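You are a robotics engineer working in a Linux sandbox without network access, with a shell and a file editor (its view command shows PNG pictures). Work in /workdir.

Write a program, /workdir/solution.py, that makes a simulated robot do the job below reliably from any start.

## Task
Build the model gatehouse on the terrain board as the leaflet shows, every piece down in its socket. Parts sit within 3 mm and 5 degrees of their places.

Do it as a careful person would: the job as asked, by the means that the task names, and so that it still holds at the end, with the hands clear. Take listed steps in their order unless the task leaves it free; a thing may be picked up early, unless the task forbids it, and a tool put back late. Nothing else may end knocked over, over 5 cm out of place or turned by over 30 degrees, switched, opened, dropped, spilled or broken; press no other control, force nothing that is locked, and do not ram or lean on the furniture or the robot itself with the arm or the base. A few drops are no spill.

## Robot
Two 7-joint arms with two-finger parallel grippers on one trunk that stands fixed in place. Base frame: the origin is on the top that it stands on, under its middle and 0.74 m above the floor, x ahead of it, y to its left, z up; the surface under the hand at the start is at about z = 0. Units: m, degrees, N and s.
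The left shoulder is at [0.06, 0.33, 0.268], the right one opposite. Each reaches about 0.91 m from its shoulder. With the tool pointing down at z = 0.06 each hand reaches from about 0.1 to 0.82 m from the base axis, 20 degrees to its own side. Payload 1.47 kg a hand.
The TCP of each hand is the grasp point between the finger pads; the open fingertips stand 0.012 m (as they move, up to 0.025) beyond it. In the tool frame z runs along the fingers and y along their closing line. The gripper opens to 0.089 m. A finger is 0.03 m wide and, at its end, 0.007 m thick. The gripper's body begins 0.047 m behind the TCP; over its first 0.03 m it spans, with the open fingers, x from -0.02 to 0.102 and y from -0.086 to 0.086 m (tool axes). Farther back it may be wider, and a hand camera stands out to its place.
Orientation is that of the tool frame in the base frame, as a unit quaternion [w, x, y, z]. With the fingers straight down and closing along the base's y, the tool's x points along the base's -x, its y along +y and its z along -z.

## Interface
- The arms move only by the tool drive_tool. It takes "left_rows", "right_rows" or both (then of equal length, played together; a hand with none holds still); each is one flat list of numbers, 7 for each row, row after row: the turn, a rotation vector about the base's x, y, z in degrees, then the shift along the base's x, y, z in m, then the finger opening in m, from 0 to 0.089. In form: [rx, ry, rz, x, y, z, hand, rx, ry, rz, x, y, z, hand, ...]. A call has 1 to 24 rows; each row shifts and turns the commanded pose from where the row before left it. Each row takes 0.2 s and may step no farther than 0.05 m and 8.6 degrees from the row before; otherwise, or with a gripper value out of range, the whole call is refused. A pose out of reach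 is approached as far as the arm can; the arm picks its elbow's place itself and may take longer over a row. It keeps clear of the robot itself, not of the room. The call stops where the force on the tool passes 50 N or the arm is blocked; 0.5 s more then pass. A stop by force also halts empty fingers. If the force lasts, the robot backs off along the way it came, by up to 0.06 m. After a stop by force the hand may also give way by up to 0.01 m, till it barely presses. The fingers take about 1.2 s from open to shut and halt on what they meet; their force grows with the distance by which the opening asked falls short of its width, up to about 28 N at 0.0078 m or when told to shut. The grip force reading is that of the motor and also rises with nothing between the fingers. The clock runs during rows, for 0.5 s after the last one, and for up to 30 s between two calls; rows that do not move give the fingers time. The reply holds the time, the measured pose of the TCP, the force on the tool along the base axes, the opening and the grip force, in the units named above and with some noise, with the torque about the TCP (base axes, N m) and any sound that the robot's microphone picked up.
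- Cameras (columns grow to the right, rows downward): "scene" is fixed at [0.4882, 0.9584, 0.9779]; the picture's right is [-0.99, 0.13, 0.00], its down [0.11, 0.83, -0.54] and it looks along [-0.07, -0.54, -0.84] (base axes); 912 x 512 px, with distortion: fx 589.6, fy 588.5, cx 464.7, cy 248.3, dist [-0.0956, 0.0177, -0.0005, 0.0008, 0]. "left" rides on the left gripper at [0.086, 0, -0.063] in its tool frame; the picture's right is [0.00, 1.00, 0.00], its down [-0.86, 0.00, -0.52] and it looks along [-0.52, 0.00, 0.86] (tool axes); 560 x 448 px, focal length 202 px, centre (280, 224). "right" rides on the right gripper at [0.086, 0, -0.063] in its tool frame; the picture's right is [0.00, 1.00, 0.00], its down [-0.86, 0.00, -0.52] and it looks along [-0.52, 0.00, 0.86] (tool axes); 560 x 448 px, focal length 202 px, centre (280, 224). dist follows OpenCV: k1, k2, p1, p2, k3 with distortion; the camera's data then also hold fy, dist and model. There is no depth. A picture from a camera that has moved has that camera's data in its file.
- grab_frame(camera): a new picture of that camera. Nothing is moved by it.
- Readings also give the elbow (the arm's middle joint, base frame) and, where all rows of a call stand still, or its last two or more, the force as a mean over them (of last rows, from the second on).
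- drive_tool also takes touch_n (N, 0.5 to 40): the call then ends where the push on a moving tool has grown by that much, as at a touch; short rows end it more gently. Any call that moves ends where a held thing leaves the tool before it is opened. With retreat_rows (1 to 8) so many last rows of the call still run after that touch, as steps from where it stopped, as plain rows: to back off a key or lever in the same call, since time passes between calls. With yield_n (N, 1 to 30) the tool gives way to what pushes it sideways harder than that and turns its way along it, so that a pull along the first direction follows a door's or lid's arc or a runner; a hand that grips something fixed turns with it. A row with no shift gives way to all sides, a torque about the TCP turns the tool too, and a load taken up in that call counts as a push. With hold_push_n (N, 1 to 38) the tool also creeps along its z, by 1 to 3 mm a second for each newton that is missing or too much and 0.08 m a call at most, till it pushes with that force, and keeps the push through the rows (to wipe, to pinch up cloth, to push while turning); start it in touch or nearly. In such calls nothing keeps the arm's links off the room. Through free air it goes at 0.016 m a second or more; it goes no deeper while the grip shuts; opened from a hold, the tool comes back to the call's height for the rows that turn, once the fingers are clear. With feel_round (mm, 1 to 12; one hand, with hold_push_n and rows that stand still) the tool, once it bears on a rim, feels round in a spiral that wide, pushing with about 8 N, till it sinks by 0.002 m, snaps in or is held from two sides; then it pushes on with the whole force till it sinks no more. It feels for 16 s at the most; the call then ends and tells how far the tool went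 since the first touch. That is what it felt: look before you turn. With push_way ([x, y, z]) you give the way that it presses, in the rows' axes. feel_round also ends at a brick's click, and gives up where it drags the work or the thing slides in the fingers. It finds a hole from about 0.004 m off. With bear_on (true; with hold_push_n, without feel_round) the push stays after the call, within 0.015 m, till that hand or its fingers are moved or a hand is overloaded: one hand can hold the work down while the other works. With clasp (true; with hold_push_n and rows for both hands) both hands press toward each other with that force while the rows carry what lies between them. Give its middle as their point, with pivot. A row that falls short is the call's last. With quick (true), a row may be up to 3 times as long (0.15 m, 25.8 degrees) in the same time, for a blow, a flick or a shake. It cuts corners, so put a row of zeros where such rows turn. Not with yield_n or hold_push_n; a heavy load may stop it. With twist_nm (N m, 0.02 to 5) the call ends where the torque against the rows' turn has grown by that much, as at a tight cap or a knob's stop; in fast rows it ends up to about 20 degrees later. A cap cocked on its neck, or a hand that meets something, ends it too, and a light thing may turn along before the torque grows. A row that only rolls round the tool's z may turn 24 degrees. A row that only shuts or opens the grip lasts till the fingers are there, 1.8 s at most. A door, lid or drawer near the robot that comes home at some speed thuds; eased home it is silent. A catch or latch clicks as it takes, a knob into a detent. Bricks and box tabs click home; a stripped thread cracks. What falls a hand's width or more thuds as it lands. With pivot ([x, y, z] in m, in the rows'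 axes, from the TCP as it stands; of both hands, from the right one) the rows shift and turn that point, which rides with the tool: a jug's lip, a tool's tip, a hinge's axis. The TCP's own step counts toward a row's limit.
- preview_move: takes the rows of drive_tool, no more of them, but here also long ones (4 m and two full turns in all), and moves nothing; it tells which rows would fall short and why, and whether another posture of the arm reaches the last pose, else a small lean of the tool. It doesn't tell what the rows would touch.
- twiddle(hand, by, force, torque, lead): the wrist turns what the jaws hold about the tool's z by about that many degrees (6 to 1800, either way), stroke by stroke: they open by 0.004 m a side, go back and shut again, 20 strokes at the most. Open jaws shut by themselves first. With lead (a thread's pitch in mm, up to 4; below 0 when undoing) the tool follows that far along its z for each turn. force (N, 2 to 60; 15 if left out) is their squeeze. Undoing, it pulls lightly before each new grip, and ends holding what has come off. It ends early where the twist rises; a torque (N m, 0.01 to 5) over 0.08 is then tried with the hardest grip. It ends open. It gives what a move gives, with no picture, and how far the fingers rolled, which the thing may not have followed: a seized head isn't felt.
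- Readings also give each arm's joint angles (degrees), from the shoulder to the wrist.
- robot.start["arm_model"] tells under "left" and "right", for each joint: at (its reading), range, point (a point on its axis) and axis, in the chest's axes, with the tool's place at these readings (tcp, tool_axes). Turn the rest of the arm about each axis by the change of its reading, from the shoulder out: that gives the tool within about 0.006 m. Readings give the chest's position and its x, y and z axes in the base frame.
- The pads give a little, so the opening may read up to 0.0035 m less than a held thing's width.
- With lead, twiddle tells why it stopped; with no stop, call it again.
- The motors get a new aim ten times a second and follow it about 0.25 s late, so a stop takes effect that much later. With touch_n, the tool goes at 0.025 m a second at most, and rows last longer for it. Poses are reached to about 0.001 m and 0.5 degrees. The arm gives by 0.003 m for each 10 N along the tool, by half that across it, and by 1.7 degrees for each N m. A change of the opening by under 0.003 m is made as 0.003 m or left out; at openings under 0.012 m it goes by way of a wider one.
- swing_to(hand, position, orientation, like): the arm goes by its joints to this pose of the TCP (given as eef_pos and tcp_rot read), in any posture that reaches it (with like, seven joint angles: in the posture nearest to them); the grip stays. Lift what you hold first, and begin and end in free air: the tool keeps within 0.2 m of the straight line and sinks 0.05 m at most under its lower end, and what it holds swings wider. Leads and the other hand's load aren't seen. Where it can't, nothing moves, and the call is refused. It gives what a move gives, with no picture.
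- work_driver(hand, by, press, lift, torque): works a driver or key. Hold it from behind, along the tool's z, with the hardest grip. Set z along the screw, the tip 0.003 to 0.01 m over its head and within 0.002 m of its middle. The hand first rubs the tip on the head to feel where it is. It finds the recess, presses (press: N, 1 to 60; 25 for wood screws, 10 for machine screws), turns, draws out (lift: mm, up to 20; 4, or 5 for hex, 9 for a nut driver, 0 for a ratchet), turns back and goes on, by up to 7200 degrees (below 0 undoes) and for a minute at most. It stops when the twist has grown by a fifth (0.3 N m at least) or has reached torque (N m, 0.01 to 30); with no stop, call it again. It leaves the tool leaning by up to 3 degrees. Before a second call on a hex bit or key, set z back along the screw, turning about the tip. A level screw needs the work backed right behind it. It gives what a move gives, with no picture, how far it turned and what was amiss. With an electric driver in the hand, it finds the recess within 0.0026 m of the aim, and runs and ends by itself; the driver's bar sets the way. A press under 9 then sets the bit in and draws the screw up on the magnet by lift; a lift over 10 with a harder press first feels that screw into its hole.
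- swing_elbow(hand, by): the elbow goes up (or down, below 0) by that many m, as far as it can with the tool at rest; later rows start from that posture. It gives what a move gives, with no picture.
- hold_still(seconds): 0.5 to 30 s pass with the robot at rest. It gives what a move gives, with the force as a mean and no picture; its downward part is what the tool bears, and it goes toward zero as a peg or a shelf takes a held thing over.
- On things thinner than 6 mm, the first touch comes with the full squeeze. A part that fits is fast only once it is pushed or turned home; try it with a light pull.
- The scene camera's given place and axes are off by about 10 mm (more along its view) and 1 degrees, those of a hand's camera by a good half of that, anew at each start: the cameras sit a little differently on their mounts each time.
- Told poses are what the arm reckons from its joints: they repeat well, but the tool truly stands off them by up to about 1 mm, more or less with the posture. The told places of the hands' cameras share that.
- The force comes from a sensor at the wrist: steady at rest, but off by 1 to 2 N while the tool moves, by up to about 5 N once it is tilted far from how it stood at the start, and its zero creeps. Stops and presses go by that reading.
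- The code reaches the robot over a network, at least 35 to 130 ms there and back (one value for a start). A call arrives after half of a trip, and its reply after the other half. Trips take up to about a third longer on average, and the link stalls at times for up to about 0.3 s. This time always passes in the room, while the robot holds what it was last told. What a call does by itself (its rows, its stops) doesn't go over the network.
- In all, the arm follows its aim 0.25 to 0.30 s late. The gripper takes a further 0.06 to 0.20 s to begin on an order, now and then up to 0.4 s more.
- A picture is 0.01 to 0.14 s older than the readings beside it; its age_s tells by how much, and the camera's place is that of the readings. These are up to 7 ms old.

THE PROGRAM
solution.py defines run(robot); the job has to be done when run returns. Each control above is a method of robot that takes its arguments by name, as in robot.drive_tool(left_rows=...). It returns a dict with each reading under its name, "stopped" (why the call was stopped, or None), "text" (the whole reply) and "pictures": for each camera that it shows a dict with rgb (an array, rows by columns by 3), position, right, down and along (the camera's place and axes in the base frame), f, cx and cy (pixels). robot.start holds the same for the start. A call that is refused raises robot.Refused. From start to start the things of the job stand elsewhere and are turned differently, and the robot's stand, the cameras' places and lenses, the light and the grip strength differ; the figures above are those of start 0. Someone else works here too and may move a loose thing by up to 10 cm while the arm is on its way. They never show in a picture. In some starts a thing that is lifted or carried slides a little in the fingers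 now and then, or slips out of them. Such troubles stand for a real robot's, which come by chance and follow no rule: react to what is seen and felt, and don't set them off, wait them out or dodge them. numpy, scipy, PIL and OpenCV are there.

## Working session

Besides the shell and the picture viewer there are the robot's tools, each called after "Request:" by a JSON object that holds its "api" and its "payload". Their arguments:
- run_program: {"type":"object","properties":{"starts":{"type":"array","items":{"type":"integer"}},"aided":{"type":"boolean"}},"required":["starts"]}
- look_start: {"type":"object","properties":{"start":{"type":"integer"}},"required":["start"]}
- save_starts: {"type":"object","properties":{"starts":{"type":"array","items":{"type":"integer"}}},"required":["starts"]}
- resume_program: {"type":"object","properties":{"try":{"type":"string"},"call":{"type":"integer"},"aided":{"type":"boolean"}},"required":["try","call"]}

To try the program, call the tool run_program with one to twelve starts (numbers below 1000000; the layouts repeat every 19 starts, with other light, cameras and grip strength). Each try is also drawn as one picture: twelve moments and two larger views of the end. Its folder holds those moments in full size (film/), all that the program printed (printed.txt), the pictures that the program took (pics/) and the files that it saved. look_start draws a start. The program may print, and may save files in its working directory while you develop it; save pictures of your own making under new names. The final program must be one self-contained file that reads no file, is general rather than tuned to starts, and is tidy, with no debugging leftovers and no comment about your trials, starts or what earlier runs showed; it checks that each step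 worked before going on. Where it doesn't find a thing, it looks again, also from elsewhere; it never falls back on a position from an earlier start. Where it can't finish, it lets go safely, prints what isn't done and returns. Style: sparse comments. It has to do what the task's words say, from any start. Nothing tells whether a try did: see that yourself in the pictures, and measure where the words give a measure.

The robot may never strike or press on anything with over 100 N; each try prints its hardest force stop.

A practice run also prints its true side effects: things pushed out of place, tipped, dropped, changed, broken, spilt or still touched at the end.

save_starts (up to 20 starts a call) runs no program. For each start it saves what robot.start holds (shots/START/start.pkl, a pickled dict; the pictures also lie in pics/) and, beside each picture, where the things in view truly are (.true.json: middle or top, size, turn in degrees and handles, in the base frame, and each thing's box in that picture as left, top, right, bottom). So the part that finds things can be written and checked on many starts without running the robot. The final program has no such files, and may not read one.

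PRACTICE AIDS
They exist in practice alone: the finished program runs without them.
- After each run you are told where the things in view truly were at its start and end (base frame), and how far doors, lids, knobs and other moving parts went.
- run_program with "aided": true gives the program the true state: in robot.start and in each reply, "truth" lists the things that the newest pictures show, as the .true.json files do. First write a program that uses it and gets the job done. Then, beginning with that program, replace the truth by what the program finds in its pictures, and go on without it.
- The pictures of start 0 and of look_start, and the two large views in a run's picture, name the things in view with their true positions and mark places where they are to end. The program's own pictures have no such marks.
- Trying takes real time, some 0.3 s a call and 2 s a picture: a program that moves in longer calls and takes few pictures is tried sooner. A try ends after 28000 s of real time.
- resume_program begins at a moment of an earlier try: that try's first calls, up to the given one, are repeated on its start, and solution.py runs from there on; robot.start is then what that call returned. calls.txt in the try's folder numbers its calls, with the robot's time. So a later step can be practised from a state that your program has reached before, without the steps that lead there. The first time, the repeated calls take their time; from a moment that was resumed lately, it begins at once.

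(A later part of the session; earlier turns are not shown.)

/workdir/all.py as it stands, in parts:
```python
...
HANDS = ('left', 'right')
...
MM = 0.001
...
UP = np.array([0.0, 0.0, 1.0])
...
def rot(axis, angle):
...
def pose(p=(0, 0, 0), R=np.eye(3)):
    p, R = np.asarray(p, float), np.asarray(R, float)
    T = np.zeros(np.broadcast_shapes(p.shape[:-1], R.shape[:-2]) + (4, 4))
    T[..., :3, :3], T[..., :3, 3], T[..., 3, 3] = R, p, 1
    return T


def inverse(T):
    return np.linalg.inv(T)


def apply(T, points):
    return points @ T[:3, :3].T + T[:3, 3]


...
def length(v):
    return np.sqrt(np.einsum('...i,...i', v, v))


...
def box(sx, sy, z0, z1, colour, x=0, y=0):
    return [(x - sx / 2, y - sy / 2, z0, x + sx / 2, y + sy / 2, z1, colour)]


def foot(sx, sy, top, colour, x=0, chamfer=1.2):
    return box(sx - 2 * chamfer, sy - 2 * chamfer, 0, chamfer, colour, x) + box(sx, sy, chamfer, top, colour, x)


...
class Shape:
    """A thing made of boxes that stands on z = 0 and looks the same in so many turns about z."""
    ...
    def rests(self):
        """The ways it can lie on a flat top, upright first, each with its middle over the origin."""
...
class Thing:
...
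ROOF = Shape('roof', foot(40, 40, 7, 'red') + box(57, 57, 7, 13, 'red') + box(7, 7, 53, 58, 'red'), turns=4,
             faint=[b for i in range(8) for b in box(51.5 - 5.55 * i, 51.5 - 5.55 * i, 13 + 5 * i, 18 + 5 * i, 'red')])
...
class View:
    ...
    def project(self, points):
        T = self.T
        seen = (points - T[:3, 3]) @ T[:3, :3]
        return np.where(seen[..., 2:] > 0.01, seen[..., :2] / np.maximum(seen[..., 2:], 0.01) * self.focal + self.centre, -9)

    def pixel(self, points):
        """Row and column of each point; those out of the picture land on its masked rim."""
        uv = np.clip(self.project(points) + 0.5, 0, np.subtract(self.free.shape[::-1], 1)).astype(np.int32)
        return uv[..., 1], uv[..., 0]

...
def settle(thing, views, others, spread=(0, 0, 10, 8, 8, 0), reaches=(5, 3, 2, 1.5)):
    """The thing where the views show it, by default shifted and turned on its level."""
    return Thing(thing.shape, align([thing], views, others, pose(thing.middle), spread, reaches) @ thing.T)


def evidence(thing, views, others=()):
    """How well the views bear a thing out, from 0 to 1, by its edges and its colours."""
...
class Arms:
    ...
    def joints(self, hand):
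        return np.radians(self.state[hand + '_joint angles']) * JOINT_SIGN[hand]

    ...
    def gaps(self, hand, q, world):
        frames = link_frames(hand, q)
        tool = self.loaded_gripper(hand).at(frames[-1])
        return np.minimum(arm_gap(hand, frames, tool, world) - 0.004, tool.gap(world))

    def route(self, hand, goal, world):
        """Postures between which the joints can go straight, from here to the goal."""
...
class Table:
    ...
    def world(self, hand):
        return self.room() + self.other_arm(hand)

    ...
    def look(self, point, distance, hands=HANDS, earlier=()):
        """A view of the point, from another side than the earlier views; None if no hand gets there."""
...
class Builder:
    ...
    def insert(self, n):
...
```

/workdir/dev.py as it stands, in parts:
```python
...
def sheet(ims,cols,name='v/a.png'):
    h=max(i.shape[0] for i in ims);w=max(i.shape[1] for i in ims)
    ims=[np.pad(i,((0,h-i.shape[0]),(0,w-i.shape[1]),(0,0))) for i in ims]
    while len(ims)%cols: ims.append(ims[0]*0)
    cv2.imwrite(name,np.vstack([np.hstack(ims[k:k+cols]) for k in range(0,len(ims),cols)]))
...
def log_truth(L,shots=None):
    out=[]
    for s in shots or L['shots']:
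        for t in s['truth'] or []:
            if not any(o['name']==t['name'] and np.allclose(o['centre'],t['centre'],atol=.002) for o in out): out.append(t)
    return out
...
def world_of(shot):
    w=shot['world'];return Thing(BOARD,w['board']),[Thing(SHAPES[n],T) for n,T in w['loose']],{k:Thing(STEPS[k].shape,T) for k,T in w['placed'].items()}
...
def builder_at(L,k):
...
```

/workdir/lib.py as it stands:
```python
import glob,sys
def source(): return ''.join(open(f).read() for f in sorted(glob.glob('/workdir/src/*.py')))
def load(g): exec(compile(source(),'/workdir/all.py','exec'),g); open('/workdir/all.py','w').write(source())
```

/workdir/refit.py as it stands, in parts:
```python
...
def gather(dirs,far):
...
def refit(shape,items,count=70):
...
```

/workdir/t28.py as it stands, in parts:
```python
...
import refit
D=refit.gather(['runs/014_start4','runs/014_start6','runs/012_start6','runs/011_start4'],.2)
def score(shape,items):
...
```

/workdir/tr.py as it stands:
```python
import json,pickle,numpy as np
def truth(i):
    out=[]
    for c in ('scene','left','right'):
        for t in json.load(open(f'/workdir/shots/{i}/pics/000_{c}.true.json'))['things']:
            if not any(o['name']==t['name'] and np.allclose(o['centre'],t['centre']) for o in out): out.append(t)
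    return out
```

```bash
cd /workdir && export OMP_NUM_THREADS=1 && cat > t29.py <<'E'
from dev import *
import refit
D=refit.gather(['runs/014_start4','runs/014_start6','runs/012_start6','runs/011_start4','runs/014_start1'],.22)
R=sorted(D[ROOF],key=lambda i:length(i[0].T[:3,3]-i[1].middle))[:90]
ws=np.arange(0,33,.25);zs=np.arange(2,63,.25);acc=np.zeros((len(zs),len(ws)));cnt=acc.copy();col=acc.copy();cc=acc.copy()
W,Z=np.meshgrid(ws,zs)
for v,x,o in R:
    x=settle(x,[v],o,(0,0,.5,.4,.4,.3),(3,2,1.5))
    g=np.log(v.rgb+10);gx=cv2.Sobel(g,-1,1,0);gy=cv2.Sobel(g,-1,0,1);mag=np.sqrt((gx**2+gy**2).sum(2))/8
    red=np.clip((g[...,0]-g[...,1]-.25)/.4,0,1)
    for k in range(4):
        T=x.T@pose(R=rot(2,k*np.pi/2));eye=apply(inverse(T),v.T[:3,3])
        for s in (-.6,-.2,.2,.6):
            P=apply(T,np.stack([W,W*s,Z],-1)*MM);uv=v.project(P).astype(np.float32);ok=v.free[v.pixel(P)]
            if eye[0]+ (eye[2]-.06)*.55>.005:
                acc+=ok*np.minimum(cv2.remap(mag,uv,None,cv2.INTER_LINEAR),.12);cnt+=ok
            col+=ok*cv2.remap(red.astype(np.float32),uv,None,cv2.INTER_LINEAR);cc+=ok
def show(a,lo,hi):
    im=np.clip((a-lo)/(hi-lo)*255,0,255).astype(np.uint8)[::-1];im=cv2.cvtColor(cv2.resize(im,None,fx=3,fy=3),cv2.COLOR_GRAY2BGR)
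    for z in range(5,63,5):
        y=int((zs[-1]-z)*12+1);cv2.putText(im,str(z),(0,y+4),0,.4,(0,255,255));[cv2.circle(im,(w*12+1,y),1,(0,0,255),-1) for w in range(5,33,5)]
    return im
a=acc/cnt;c=col/cc
sheet([show(a,.03,.075),show(c,.7,c.max())],2)
E
python3 t29.py
```

```text
(no output)
```

View /workdir/v/a.png

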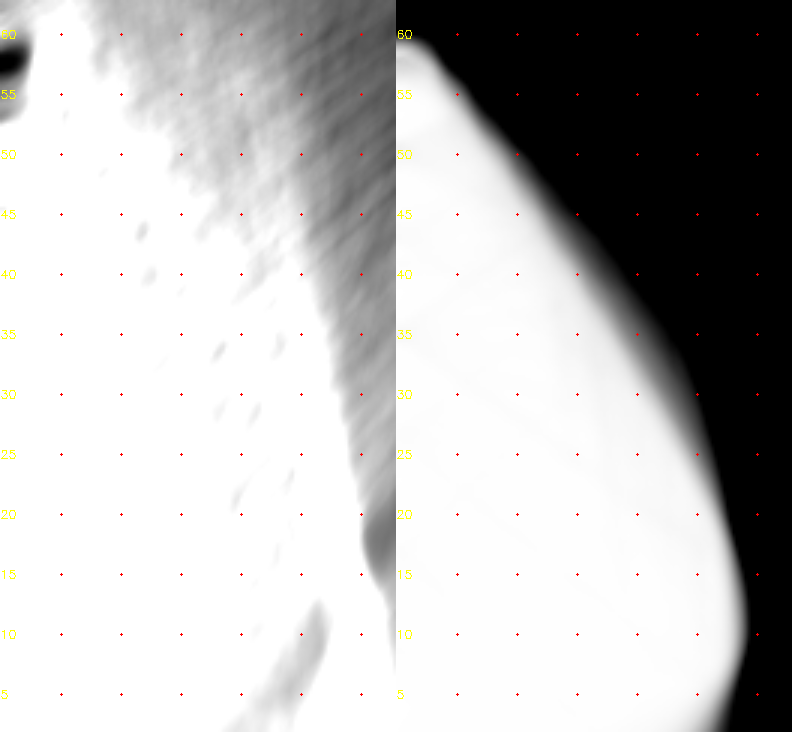

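```bash
cd /workdir && export OMP_NUM_THREADS=1 && python3 - <<'E'
s=open('t29.py').read()
s=s.replace("np.minimum(cv2.remap(mag,uv,None,cv2.INTER_LINEAR),.12)","np.minimum(cv2.remap(mag,uv,None,cv2.INTER_LINEAR),.3)")
s=s.replace("            col+=ok*cv2.remap(red.astype(np.float32),uv,None,cv2.INTER_LINEAR);cc+=ok","                hp=g[...,0]-cv2.GaussianBlur(g[...,0],(0,0),4);col+=ok*np.clip(cv2.remap(hp,uv,None,cv2.INTER_LINEAR),-.25,.25);cc+=ok")
s=s.replace("show(a,.03,.075),show(c,.7,c.max())","show(a,.06,a.max()),show(c,-.1,.1)")
open('t29.py','w').write(s)
E
python3 t29.py
```

```text
(no output)
```

View /workdir/v/a.png

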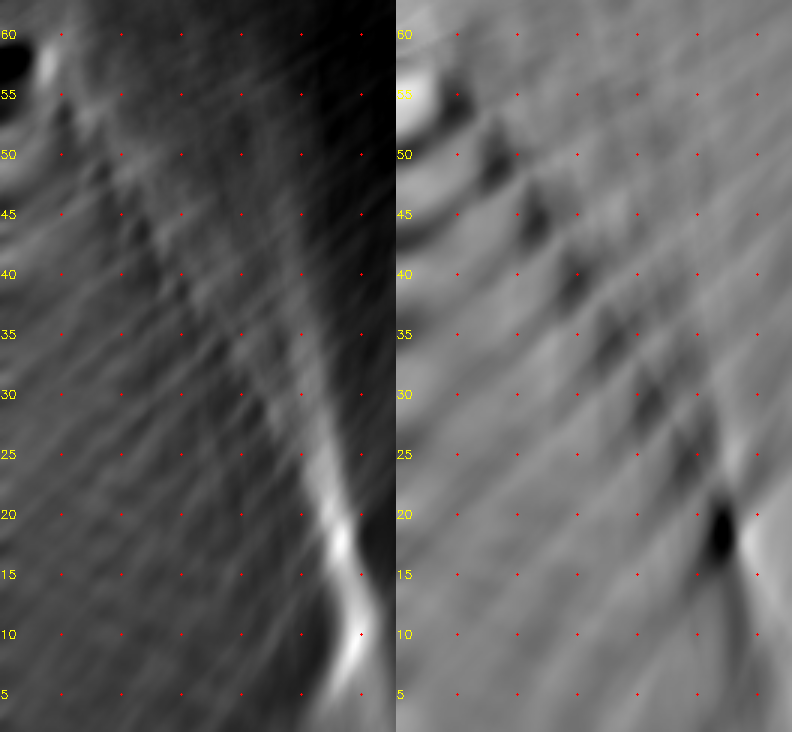

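```bash
cd /workdir && export OMP_NUM_THREADS=1 && cat > t28.py <<'E'
from dev import *
import refit
D=refit.gather(['runs/014_start4','runs/014_start6','runs/012_start6','runs/011_start4','runs/014_start1'],.2)
def score(shape,items):
    return np.mean([evidence(settle(Thing(shape,x.T),[v],oth,(0,0,.7,.7,.7,.5),(3,2,1.5)),[v],oth)[0] for v,x,oth in items])
R=sorted(D[ROOF],key=lambda i:length(i[0].T[:3,3]-i[1].middle))[:50]
for w0,w1 in ((52,7),(51,6),(52,6),(53,8),(50,6)):
    tiers=[b for i in range(8) for b in box(*[w0-(w0-w1)*i/7]*2,18+5*i,23+5*i,'red')]
    s=Shape('roof', foot(40, 40, 7, 'red')+box(57,57,7,18,'red') + tiers,turns=4)
    s2=Shape('roof', foot(40, 40, 7, 'red')+box(57,57,7,18,'red') + tiers[-1:],turns=4,faint=tiers[:-1])
    print(w0,w1,round(score(s,R),3),round(score(s2,R),3))
    if (w0,w1)==(52,7): refit.refit(s,[(v,Thing(s,x.T),o) for v,x,o in D[ROOF]])
print(score(ROOF,R))
E
python3 t28.py
```

```text
52 7 0.784 0.819
roof 70 d [0.07 0.2 ] x3.5:+0.2 x6.7:+0.1 x9.9:+0.0 x13.1:+0.0 x16.4:-0.1 x19.6:-0.1 x22.8:-0.2 x26:-0.3 x28.5:-0.2 z7:-0.1 z18:-0.2 z23:-0.1 z28:-0.1 z33:-0.1 z38:-0.0 z43:-0.2 z48:-0.1 z53:-0.3 z58:-0.3
51 6 0.744 0.809
52 6 0.753 0.797
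53 8 0.696 0.812
50 6 0.698 0.81
0.568685608630205
```

```bash
cd /workdir && ls -la --time-style=full-iso runs/014_start*/ | grep -e "printed" -e calls -e "^runs" -e notes; for i in 1 4 6; do tail -4 runs/014_start$i/printed.txt | cut -c1-200; done; cat runs/014_start1/printed.txt | uniq -c | cut -c1-150 | head -40; nproc; free -g | head -2
```

```text
runs/014_start1/:
-rw-r--r--  1 agent agent     23857 1970-01-01 00:00:00.000000000 +0000 calls.txt
-rw-r--r--  1 agent agent     28142 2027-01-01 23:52:53.540094813 +0000 notes.txt
-rw-r--r--  1 agent agent      1351 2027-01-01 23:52:53.479977712 +0000 printed.txt
runs/014_start4/:
-rw-r--r--  1 agent agent     19842 1970-01-01 00:00:00.000000000 +0000 calls.txt
-rw-r--r--  1 agent agent     50856 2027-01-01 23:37:11.952200987 +0000 notes.txt
-rw-r--r--  1 agent agent       331 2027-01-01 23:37:11.755937992 +0000 printed.txt
runs/014_start6/:
-rw-r--r--  1 agent agent     24057 1970-01-01 00:00:00.000000000 +0000 calls.txt
-rw-r--r--  1 agent agent     64026 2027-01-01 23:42:08.375364995 +0000 notes.txt
-rw-r--r--  1 agent agent       390 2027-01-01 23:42:08.246893253 +0000 printed.txt
    raise Trouble('too many attempts came to nothing')
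<run_path>.Trouble: too many attempts came to nothing

rim hits 2 slides 0 placed 4 views 252 calls 812 time 2127.2 real 2334 cpu 718
Trouble: the roof does not go into its socket.
Trouble: the roof does not go into its socket.
Trouble: the bridge slipped out of the fingers.
rim hits 20 slides 10 placed 14 views 224 calls 664 time 1315.0 real 1392 cpu 144
Trouble: the bridge sits badly in the fingers.
Trouble: the bridge slipped out of the fingers.
Trouble: the fingers did not close on the bridge as they should.
rim hits 31 slides 16 placed 14 views 270 calls 788 time 1578.2 real 1688 cpu 146
      1 Trouble: the fingers did not close on the chest as they should.
      1 Trouble: the grey storey slipped out of the fingers.
      1 solution.py:602: RuntimeWarning: invalid value encountered in scalar divide
      1   found.append((score.max() / len(views), pose(offsets[score.argmax()]) @ T))
      1 Trouble: the chest is not where it was.
     14 Trouble: there is no way to take the portcullis.
      1 Traceback (most recent call last):
      1   File "solution.py", line 1788, in run
      1     b.build(); b.table.make_way()
      1     ~~~~~~~^^
      1   File "solution.py", line 1671, in build
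      1     raise Trouble('too many attempts came to nothing')
      1 <run_path>.Trouble: too many attempts came to nothing
      1 
      1 rim hits 2 slides 0 placed 4 views 252 calls 812 time 2127.2 real 2334 cpu 718
2
               total        used        free      shared  buff/cache   available
Mem:               3           0           3           0           0           3
```

```bash
cd /workdir && grep -v -e "model moved" -e "drive.*[0-9] $" -e picture -e "held kept" -e "sees.*True" runs/014_start1/notes.txt | sed -e 's/ F \[.*\] w/ w/' | cut -c1-170 | awk '!/drive/' | head -90
```

```text
stock 15 unknown [([0.16, -0.45], [0.07, 0.06]), ([0.3, -0.44], [0.15, 0.13])]
STEP 0 chest t=190 right cost 1.5 at [0.1, 0.08, 0.01] grasp [0.0, 0.0, 50.7] z [0.0, 0.0, -1.0] final True
! take Trouble the fingers did not close on the chest as they should
  study [0.099, 0.08, 0.014] -> ([0.099, 0.08, 0.014], 0.74)
  FOUND chest [0.099, 0.08, 0.014] up [0.0, 0.0, 1.0]
  done inspect
STEP 0 chest t=257 right cost 2.4 at [0.1, 0.08, 0.01] grasp [2.5, 0.0, 41.8] z [-0.26, 0.0, -0.97] final True
  RIM lower -1.2
  seated [0] of [0] merits [0.68]
STEP 1 curtain wall t=304 right cost 0.7 at [0.37, -0.01, 0.03] grasp [0.0, 0.0, 42.6] z [0.0, 0.0, -1.0] final True
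  seated [1] of [1] merits [0.77]
STEP 2 curtain wall t=338 left cost 1.1 at [0.47, 0.48, 0.03] grasp [0.0, 0.0, 42.6] z [0.0, 0.0, -1.0] final True
  seated [2] of [2] merits [0.83]
STEP 3 gate arch t=380 left cost 1.0 at [0.63, 0.48, 0.03] grasp [0.0, 0.0, 70.7] z [0.0, 0.0, -1.0] final True
  RIM lower -0.8
  seated [3] of [3] merits [0.65]
STEP 4 portcullis t=422 left cost 2.6 at [0.51, 0.4, 0.04] grasp [0.0, 12.0, 89.8] z [0.0, 0.0, -1.0] final True
  seated [4] of [4] merits [0.58]
STEP 5 grey storey t=464 left cost 1.7 at [0.56, 0.14, 0.03] grasp [0.0, -28.0, 48.2] z [0.0, 0.0, -1.0] final True
  seated [5] of [5] merits [0.77]
STEP 6 grey storey t=502 left cost 1.7 at [0.15, -0.1, 0.03] grasp [28.0, -0.0, 48.2] z [0.0, 0.0, -1.0] final True
  !call swing_to the grey storey slipped out of the fingers left from [-56.0, -15.0, -6.0, 142.0, -0.0, 52.0, 7.0] to [-57.0, -15.0, -5.0, 142.0, -0.0, 53.0, 9.0] other [
  swing stopped stopped (left hand): the held thing left the tool; the commanded pose is now the measured one
! place Dropped the grey storey slipped out of the fingers
  study [0.262, -0.004, 0.028] -> None
  study [0.267, 0.112, 0.05] -> None
  study [0.273, 0.121, 0.048] -> None
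  study [0.446, -0.175, 0.034] -> None
  study [0.423, -0.156, 0.034] -> ([0.436, -0.148, 0.016], 0.32)
  FOUND grey storey [0.436, -0.148, 0.016] up [-0.8, -0.01, 0.6]
  done inspect
  study [0.376, 0.118, 0.033] -> ([0.376, 0.123, 0.036], 0.49)
  FOUND chest [0.376, 0.123, 0.036] up [-0.0, 0.0, -1.0]
  study [0.417, 0.173, 0.041] -> ([0.418, 0.174, 0.041], 0.81)
  FOUND curtain wall [0.418, 0.174, 0.041] up [0.01, 0.01, 1.0]
  study [0.329, 0.084, 0.049] -> ([0.326, 0.08, 0.042], 0.82)
  FOUND curtain wall [0.326, 0.08, 0.042] up [0.25, 0.0, 0.97]
  study [0.323, 0.173, 0.056] -> ([0.322, 0.173, 0.05], 0.7)
  FOUND gate arch [0.322, 0.173, 0.05] up [-0.0, 0.0, 1.0]
  study [0.344, 0.172, 0.062] -> None
  study [0.343, 0.168, 0.024] -> None
  study [0.415, 0.165, 0.042] -> None
  study [0.272, -0.002, 0.02] -> None
  study [0.277, -0.041, 0.002] -> None
  study [0.335, 0.109, 0.062] -> None
  study [0.312, 0.142, 0.062] -> ([0.341, 0.166, 0.054], 0.27)
  FOUND portcullis [0.341, 0.166, 0.054] up [-0.96, -0.16, -0.24]
  study [0.348, 0.263, 0.056] -> None
  study [0.259, 0.179, 0.048] -> None
  study [0.264, -0.005, 0.034] -> None
  study [0.377, 0.226, 0.048] -> None
  study [0.263, -0.004, 0.026] -> None
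  study [0.37, 0.222, 0.05] -> None
  study [0.262, -0.005, 0.034] -> None
  study [0.67, -0.187, 0.026] -> None
  study [0.766, 0.034, 0.034] -> ([0.77, 0.028, 0.025], 0.52)
  FOUND grey storey [0.77, 0.028, 0.025] up [-0.5, -0.61, -0.61]
STEP 0 chest t=1628 left cost 1.4 at [0.38, 0.12, 0.04] grasp [0.0, 0.0, -15.7] z [-0.0, 0.0, 1.0] final False
  sees chest False [0.0, 0.0, 0.0] 0.0 0.38
! take Trouble the chest is not where it was
  study [0.375, 0.119, 0.036] -> ([0.375, 0.121, 0.027], 0.67)
  FOUND chest [0.375, 0.121, 0.027] up [0.05, -0.02, 1.0]
  done inspect
  seated [] of [0] merits [0.55]
  seated [0] of [0] merits [0.53]
  done inspect
  seated [0, 1] of [0, 1] merits [0.55, 0.71]
  done inspect
STEP 2 curtain wall t=1707 right cost 1.1 at [0.33, 0.08, 0.04] grasp [0.0, 0.0, 46.6] z [0.0, 0.0, -1.0] final True
  seated [2] of [2] merits [0.78]
  seated [1, 2] of [0, 1, 2, 3] merits [0.52, 0.72, 0.63, 0.55]
  seated [0, 3] of [0, 3] merits [0.55, 0.67]
  done inspect
! plan Trouble there is no way to take the portcullis
  seated [0, 1, 2] of [0, 1, 2, 3] merits [0.55, 0.72, 0.63, 0.49]
  seated [3] of [3] merits [0.67]
  done inspect
! plan Trouble there is no way to take the portcullis
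  seated [0, 1, 2] of [0, 1, 2, 3] merits [0.53, 0.74, 0.65, 0.53]
  seated [3] of [3] merits [0.68]
  done inspect
! plan Trouble there is no way to take the portcullis
  seated [0, 1, 2] of [0, 1, 2, 3] merits [0.53, 0.72, 0.64, 0.52]
  seated [3] of [3] merits [0.66]
  done inspect
! plan Trouble there is no way to take the portcullis
  seated [0, 1, 2] of [0, 1, 2, 3] merits [0.54, 0.73, 0.63, 0.51]
  seated [3] of [3] merits [0.68]
  done inspect
! plan Trouble there is no way to take the portcullis
```

```bash
cd /workdir && export OMP_NUM_THREADS=1 && python3 - <<'E'
from dev import *
L=pickle.load(open('runs/014_start1/log.pkl','rb'))
last={}
T0=log_truth(L,L['shots'][:40])
T1=log_truth(L,L['shots'][100:150])
for t in T1:
    if not any(o['name']==t['name'] and np.allclose(o['centre'],t['centre'],atol=.002) for o in T0): print(t['name'],t['centre'],t['yaw'],t['tilt'],t['foot_top_z'])
print()
for t in T0: print(t['name'],t['centre'][:2],end='; ')
E
grep -n -A60 "^STEP 6" runs/014_start1/notes.txt | cut -c1-140 | awk '/picture/{printf "%s/%s ",$3,$4;next}{print}' | head -50; ls -la --time-style=full-iso runs/008_start*/printed.txt | cut -c36-; tail -qn1 runs/008_start*/printed.txt | cut -c1-100
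```

```text
grey tower storey [0.37, 0.222, 0.044] 45.0 0 [0.015, 0.072]
grey tower storey [0.26, -0.006, 0.029] 144.0 0 [0.0, 0.057]
red roof [0.248, -0.084, 0.029] -170.0 0 [0.0, 0.058]
gate arch [0.321, 0.173, 0.05] -136.0 0 [0.015, 0.084]
portcullis [0.321, 0.173, 0.062] 44.0 0 [0.022, 0.102]
curtain wall [0.326, 0.08, 0.042] -135.0 14 [0.014, 0.07]
curtain wall [0.418, 0.173, 0.041] 45.0 0 [0.014, 0.068]
treasure chest [0.375, 0.12, 0.028] -135.0 0 [0.014, 0.042]

grey tower storey [0.563, 0.14]; grey tower storey [0.146, -0.097]; beige tower storey [0.532, 0.237]; beige tower storey [0.265, -0.205]; beige tower storey [0.047, 0.18]; battlement [0.662, 0.256]; yellow banner [0.232, 0.383]; red roof [0.254, -0.061]; gate arch [0.634, 0.485]; portcullis [0.512, 0.396]; curtain wall [0.471, 0.478]; curtain wall [0.375, -0.009]; wooden bridge [0.119, 0.025]; treasure chest [0.098, 0.08]; gatehouse leaflet [0.607, -0.072]; slotted block [0.513, 0.396]; terrain board [0.329, 0.166]; masking tape [0.304, -0.445]; sanding block [0.12, -0.488]; treasure chest [0.375, 0.119]; treasure chest [0.375, 0.121]; 207:STEP 6 grey storey t=502 left cost 1.7 at [0.15, -0.1, 0.03] grasp [28.0, -0.0, 48.2] z [0.0, 0.0, -1.0] final True
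76/left 209-  sees grey storey True [-0.1, 0.9, 0.0] 0.2 0.85
210-  drive [-0.4, 1.0, -30.1] miss [0.2, 0.1, -0.1] [0.0, 0.1, 0.0] F [0.1, -0.3, 0.2] w 70.0 
77/left 212-  sees grey storey True [-0.1, -0.1, 0.0] 0.4 0.87
213-  drive [-0.3, 0.1, -49.8] miss [-0.1, -0.0, 1.1] [0.0, 0.1, -0.3] F [0.0, 0.0, 0.2] w 70.0 
214-  drive [0.0, 0.0, 110.0] miss [-0.2, 0.7, 0.1] [0.0, 0.0, 0.0] F [0.0, -0.1, -0.4] w 52.0 
215-  !call swing_to the grey storey slipped out of the fingers left from [-56.0, -15.0, -6.0, 142.0, -0.0, 52.0, 7.0] to [-57.0, -15.0, -5.
216-  swing stopped stopped (left hand): the held thing left the tool; the commanded pose is now the measured one
217-! place Dropped the grey storey slipped out of the fingers
78/left 79/left 80/left 221-  study [0.262, -0.004, 0.028] -> None
81/left 82/left 224-  study [0.267, 0.112, 0.05] -> None
83/left 84/left 227-  study [0.273, 0.121, 0.048] -> None
85/left 86/left 230-  study [0.446, -0.175, 0.034] -> None
87/right 88/right 89/right 90/right 91/left 92/left 93/right 94/right 95/right 96/right 97/right 242-  study [0.423, -0.156, 0.034] -> ([0.436, -0.148, 0.016], 0.32)
243-  FOUND grey storey [0.436, -0.148, 0.016] up [-0.8, -0.01, 0.6]
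244-  done inspect
98/right 99/right 100/right 101/right 102/right 103/right 104/right 105/left 106/left 107/left 108/left 109/right 110/left 111/left 112/left 113/left 114/left 115/left 116/left 264-  study [0.376, 0.118, 0.033] -> ([0.376, 0.123, 0.036], 0.49)
265-  FOUND chest [0.376, 0.123, 0.036] up [-0.0, 0.0, -1.0]
117/left 118/left 01-01 21:22:02.911595974 +0000 runs/008_start0/printed.txt
01-01 21:22:06.446321542 +0000 runs/008_start1/printed.txt
01-01 21:22:19.893750920 +0000 runs/008_start10/printed.txt
01-01 21:22:04.036323958 +0000 runs/008_start11/printed.txt
01-01 21:21:58.899595805 +0000 runs/008_start2/printed.txt
01-01 21:21:57.119595730 +0000 runs/008_start3/printed.txt
01-01 21:22:02.835595971 +0000 runs/008_start4/printed.txt
01-01 21:21:50.603595455 +0000 runs/008_start5/printed.txt
01-01 21:22:08.187596197 +0000 runs/008_start7/printed.txt
01-01 21:22:09.756366519 +0000 runs/008_start9/printed.txt
views 27 calls [87] time 168.7 real 135 cpu 17
views 29 calls [90] time 198.1 real 149 cpu 17
views 28 calls [85] time 169.4 real 142 cpu 26
views 32 calls [95] time 185.8 real 138 cpu 12
views 30 calls [90] time 176.2 real 132 cpu 13
views 29 calls [85] time 167.4 real 141 cpu 20
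views 31 calls [93] time 189.9 real 145 cpu 14
views 29 calls [100] time 181.7 real 134 cpu 13
views 15 calls [36] time 71.9 real 140 cpu 70
views 31 calls [96] time 188.3 real 130 cpu 13
```

```bash
cd /workdir && export OMP_NUM_THREADS=1 && cat > /tmp/a.py <<'E'
import sys;sys.path.insert(0,'/workdir')
from dev import *
import dev
L=pickle.load(open('runs/014_start1/log.pkl','rb'))
for k in (86,87,97,98): print(k,L['shots'][k]['name'],[np.round(L['shots'][k]['state'][h+'_joint angles']).tolist() for h in HANDS],L['shots'][k]['state']['time_s'])
b=builder_at(L,97);t=b.table;a=b.arms
t.loose=world_of(L['shots'][98])[1]
print(a.gaps('right',a.joints('right')[None],t.world('right')))
def go(hand,q):
    t0=time.time()
    try:
        if hand!=t.active: a.route(t.active,t.rests[t.active],t.world(t.active))
        r=a.route(hand,q,t.world(hand));print(hand,'ok',len(r))
    except Trouble as e: print(hand,e,time.time()-t0);raise
t.go=go;t.picture=lambda h:1
print(t.look(t.board.middle+.04*UP,.27))
E
python3 /tmp/a.py; sed -n '/^ *3[0-9][0-9][ :]/p' runs/014_start1/calls.txt | head -0; grep -n "" runs/014_start1/calls.txt | sed -n '300,312p' | cut -c1-120
```

```text
86 left [[69.0, -34.0, 1.0, 155.0, 18.0, 58.0, -90.0], [0.0, -30.0, 0.0, 110.0, 0.0, 100.0, 0.0]] 583.6
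87 right [[-90.0, -30.0, -0.0, 110.0, -0.0, 100.0, 0.0], [98.0, -46.0, 7.0, 158.0, 16.0, 79.0, -142.0]] 605.8
97 right [[-90.0, -30.0, -0.0, 110.0, 0.0, 100.0, 0.0], [152.0, 35.0, -35.0, 99.0, -31.0, 56.0, 110.0]] 693.3
98 right [[-90.0, -30.0, -0.0, 110.0, 0.0, 100.0, 0.0], [90.0, -53.0, 4.0, 164.0, -13.0, 71.0, 97.0]] 730.9
[0.01185337]
right there is no clear way 0.7276918888092041
right there is no clear way 0.6964366436004639
right there is no clear way 0.6731085777282715
right there is no clear way 0.7076675891876221
None
300:300 488.0 s grab_frame
301:301 492.5 s drive_tool
302:302 493.6 s hold_still
303:303 493.7 s grab_frame
304:304 496.8 s drive_tool
305:305 497.9 s hold_still
306:306 498.0 s grab_frame
307:307 499.2 s drive_tool
308:308 500.7 s drive_tool
309:309 501.8 s hold_still
310:310 501.9 s grab_frame
311:311 504.5 s drive_tool
312:312 506.7 s swing_to
```

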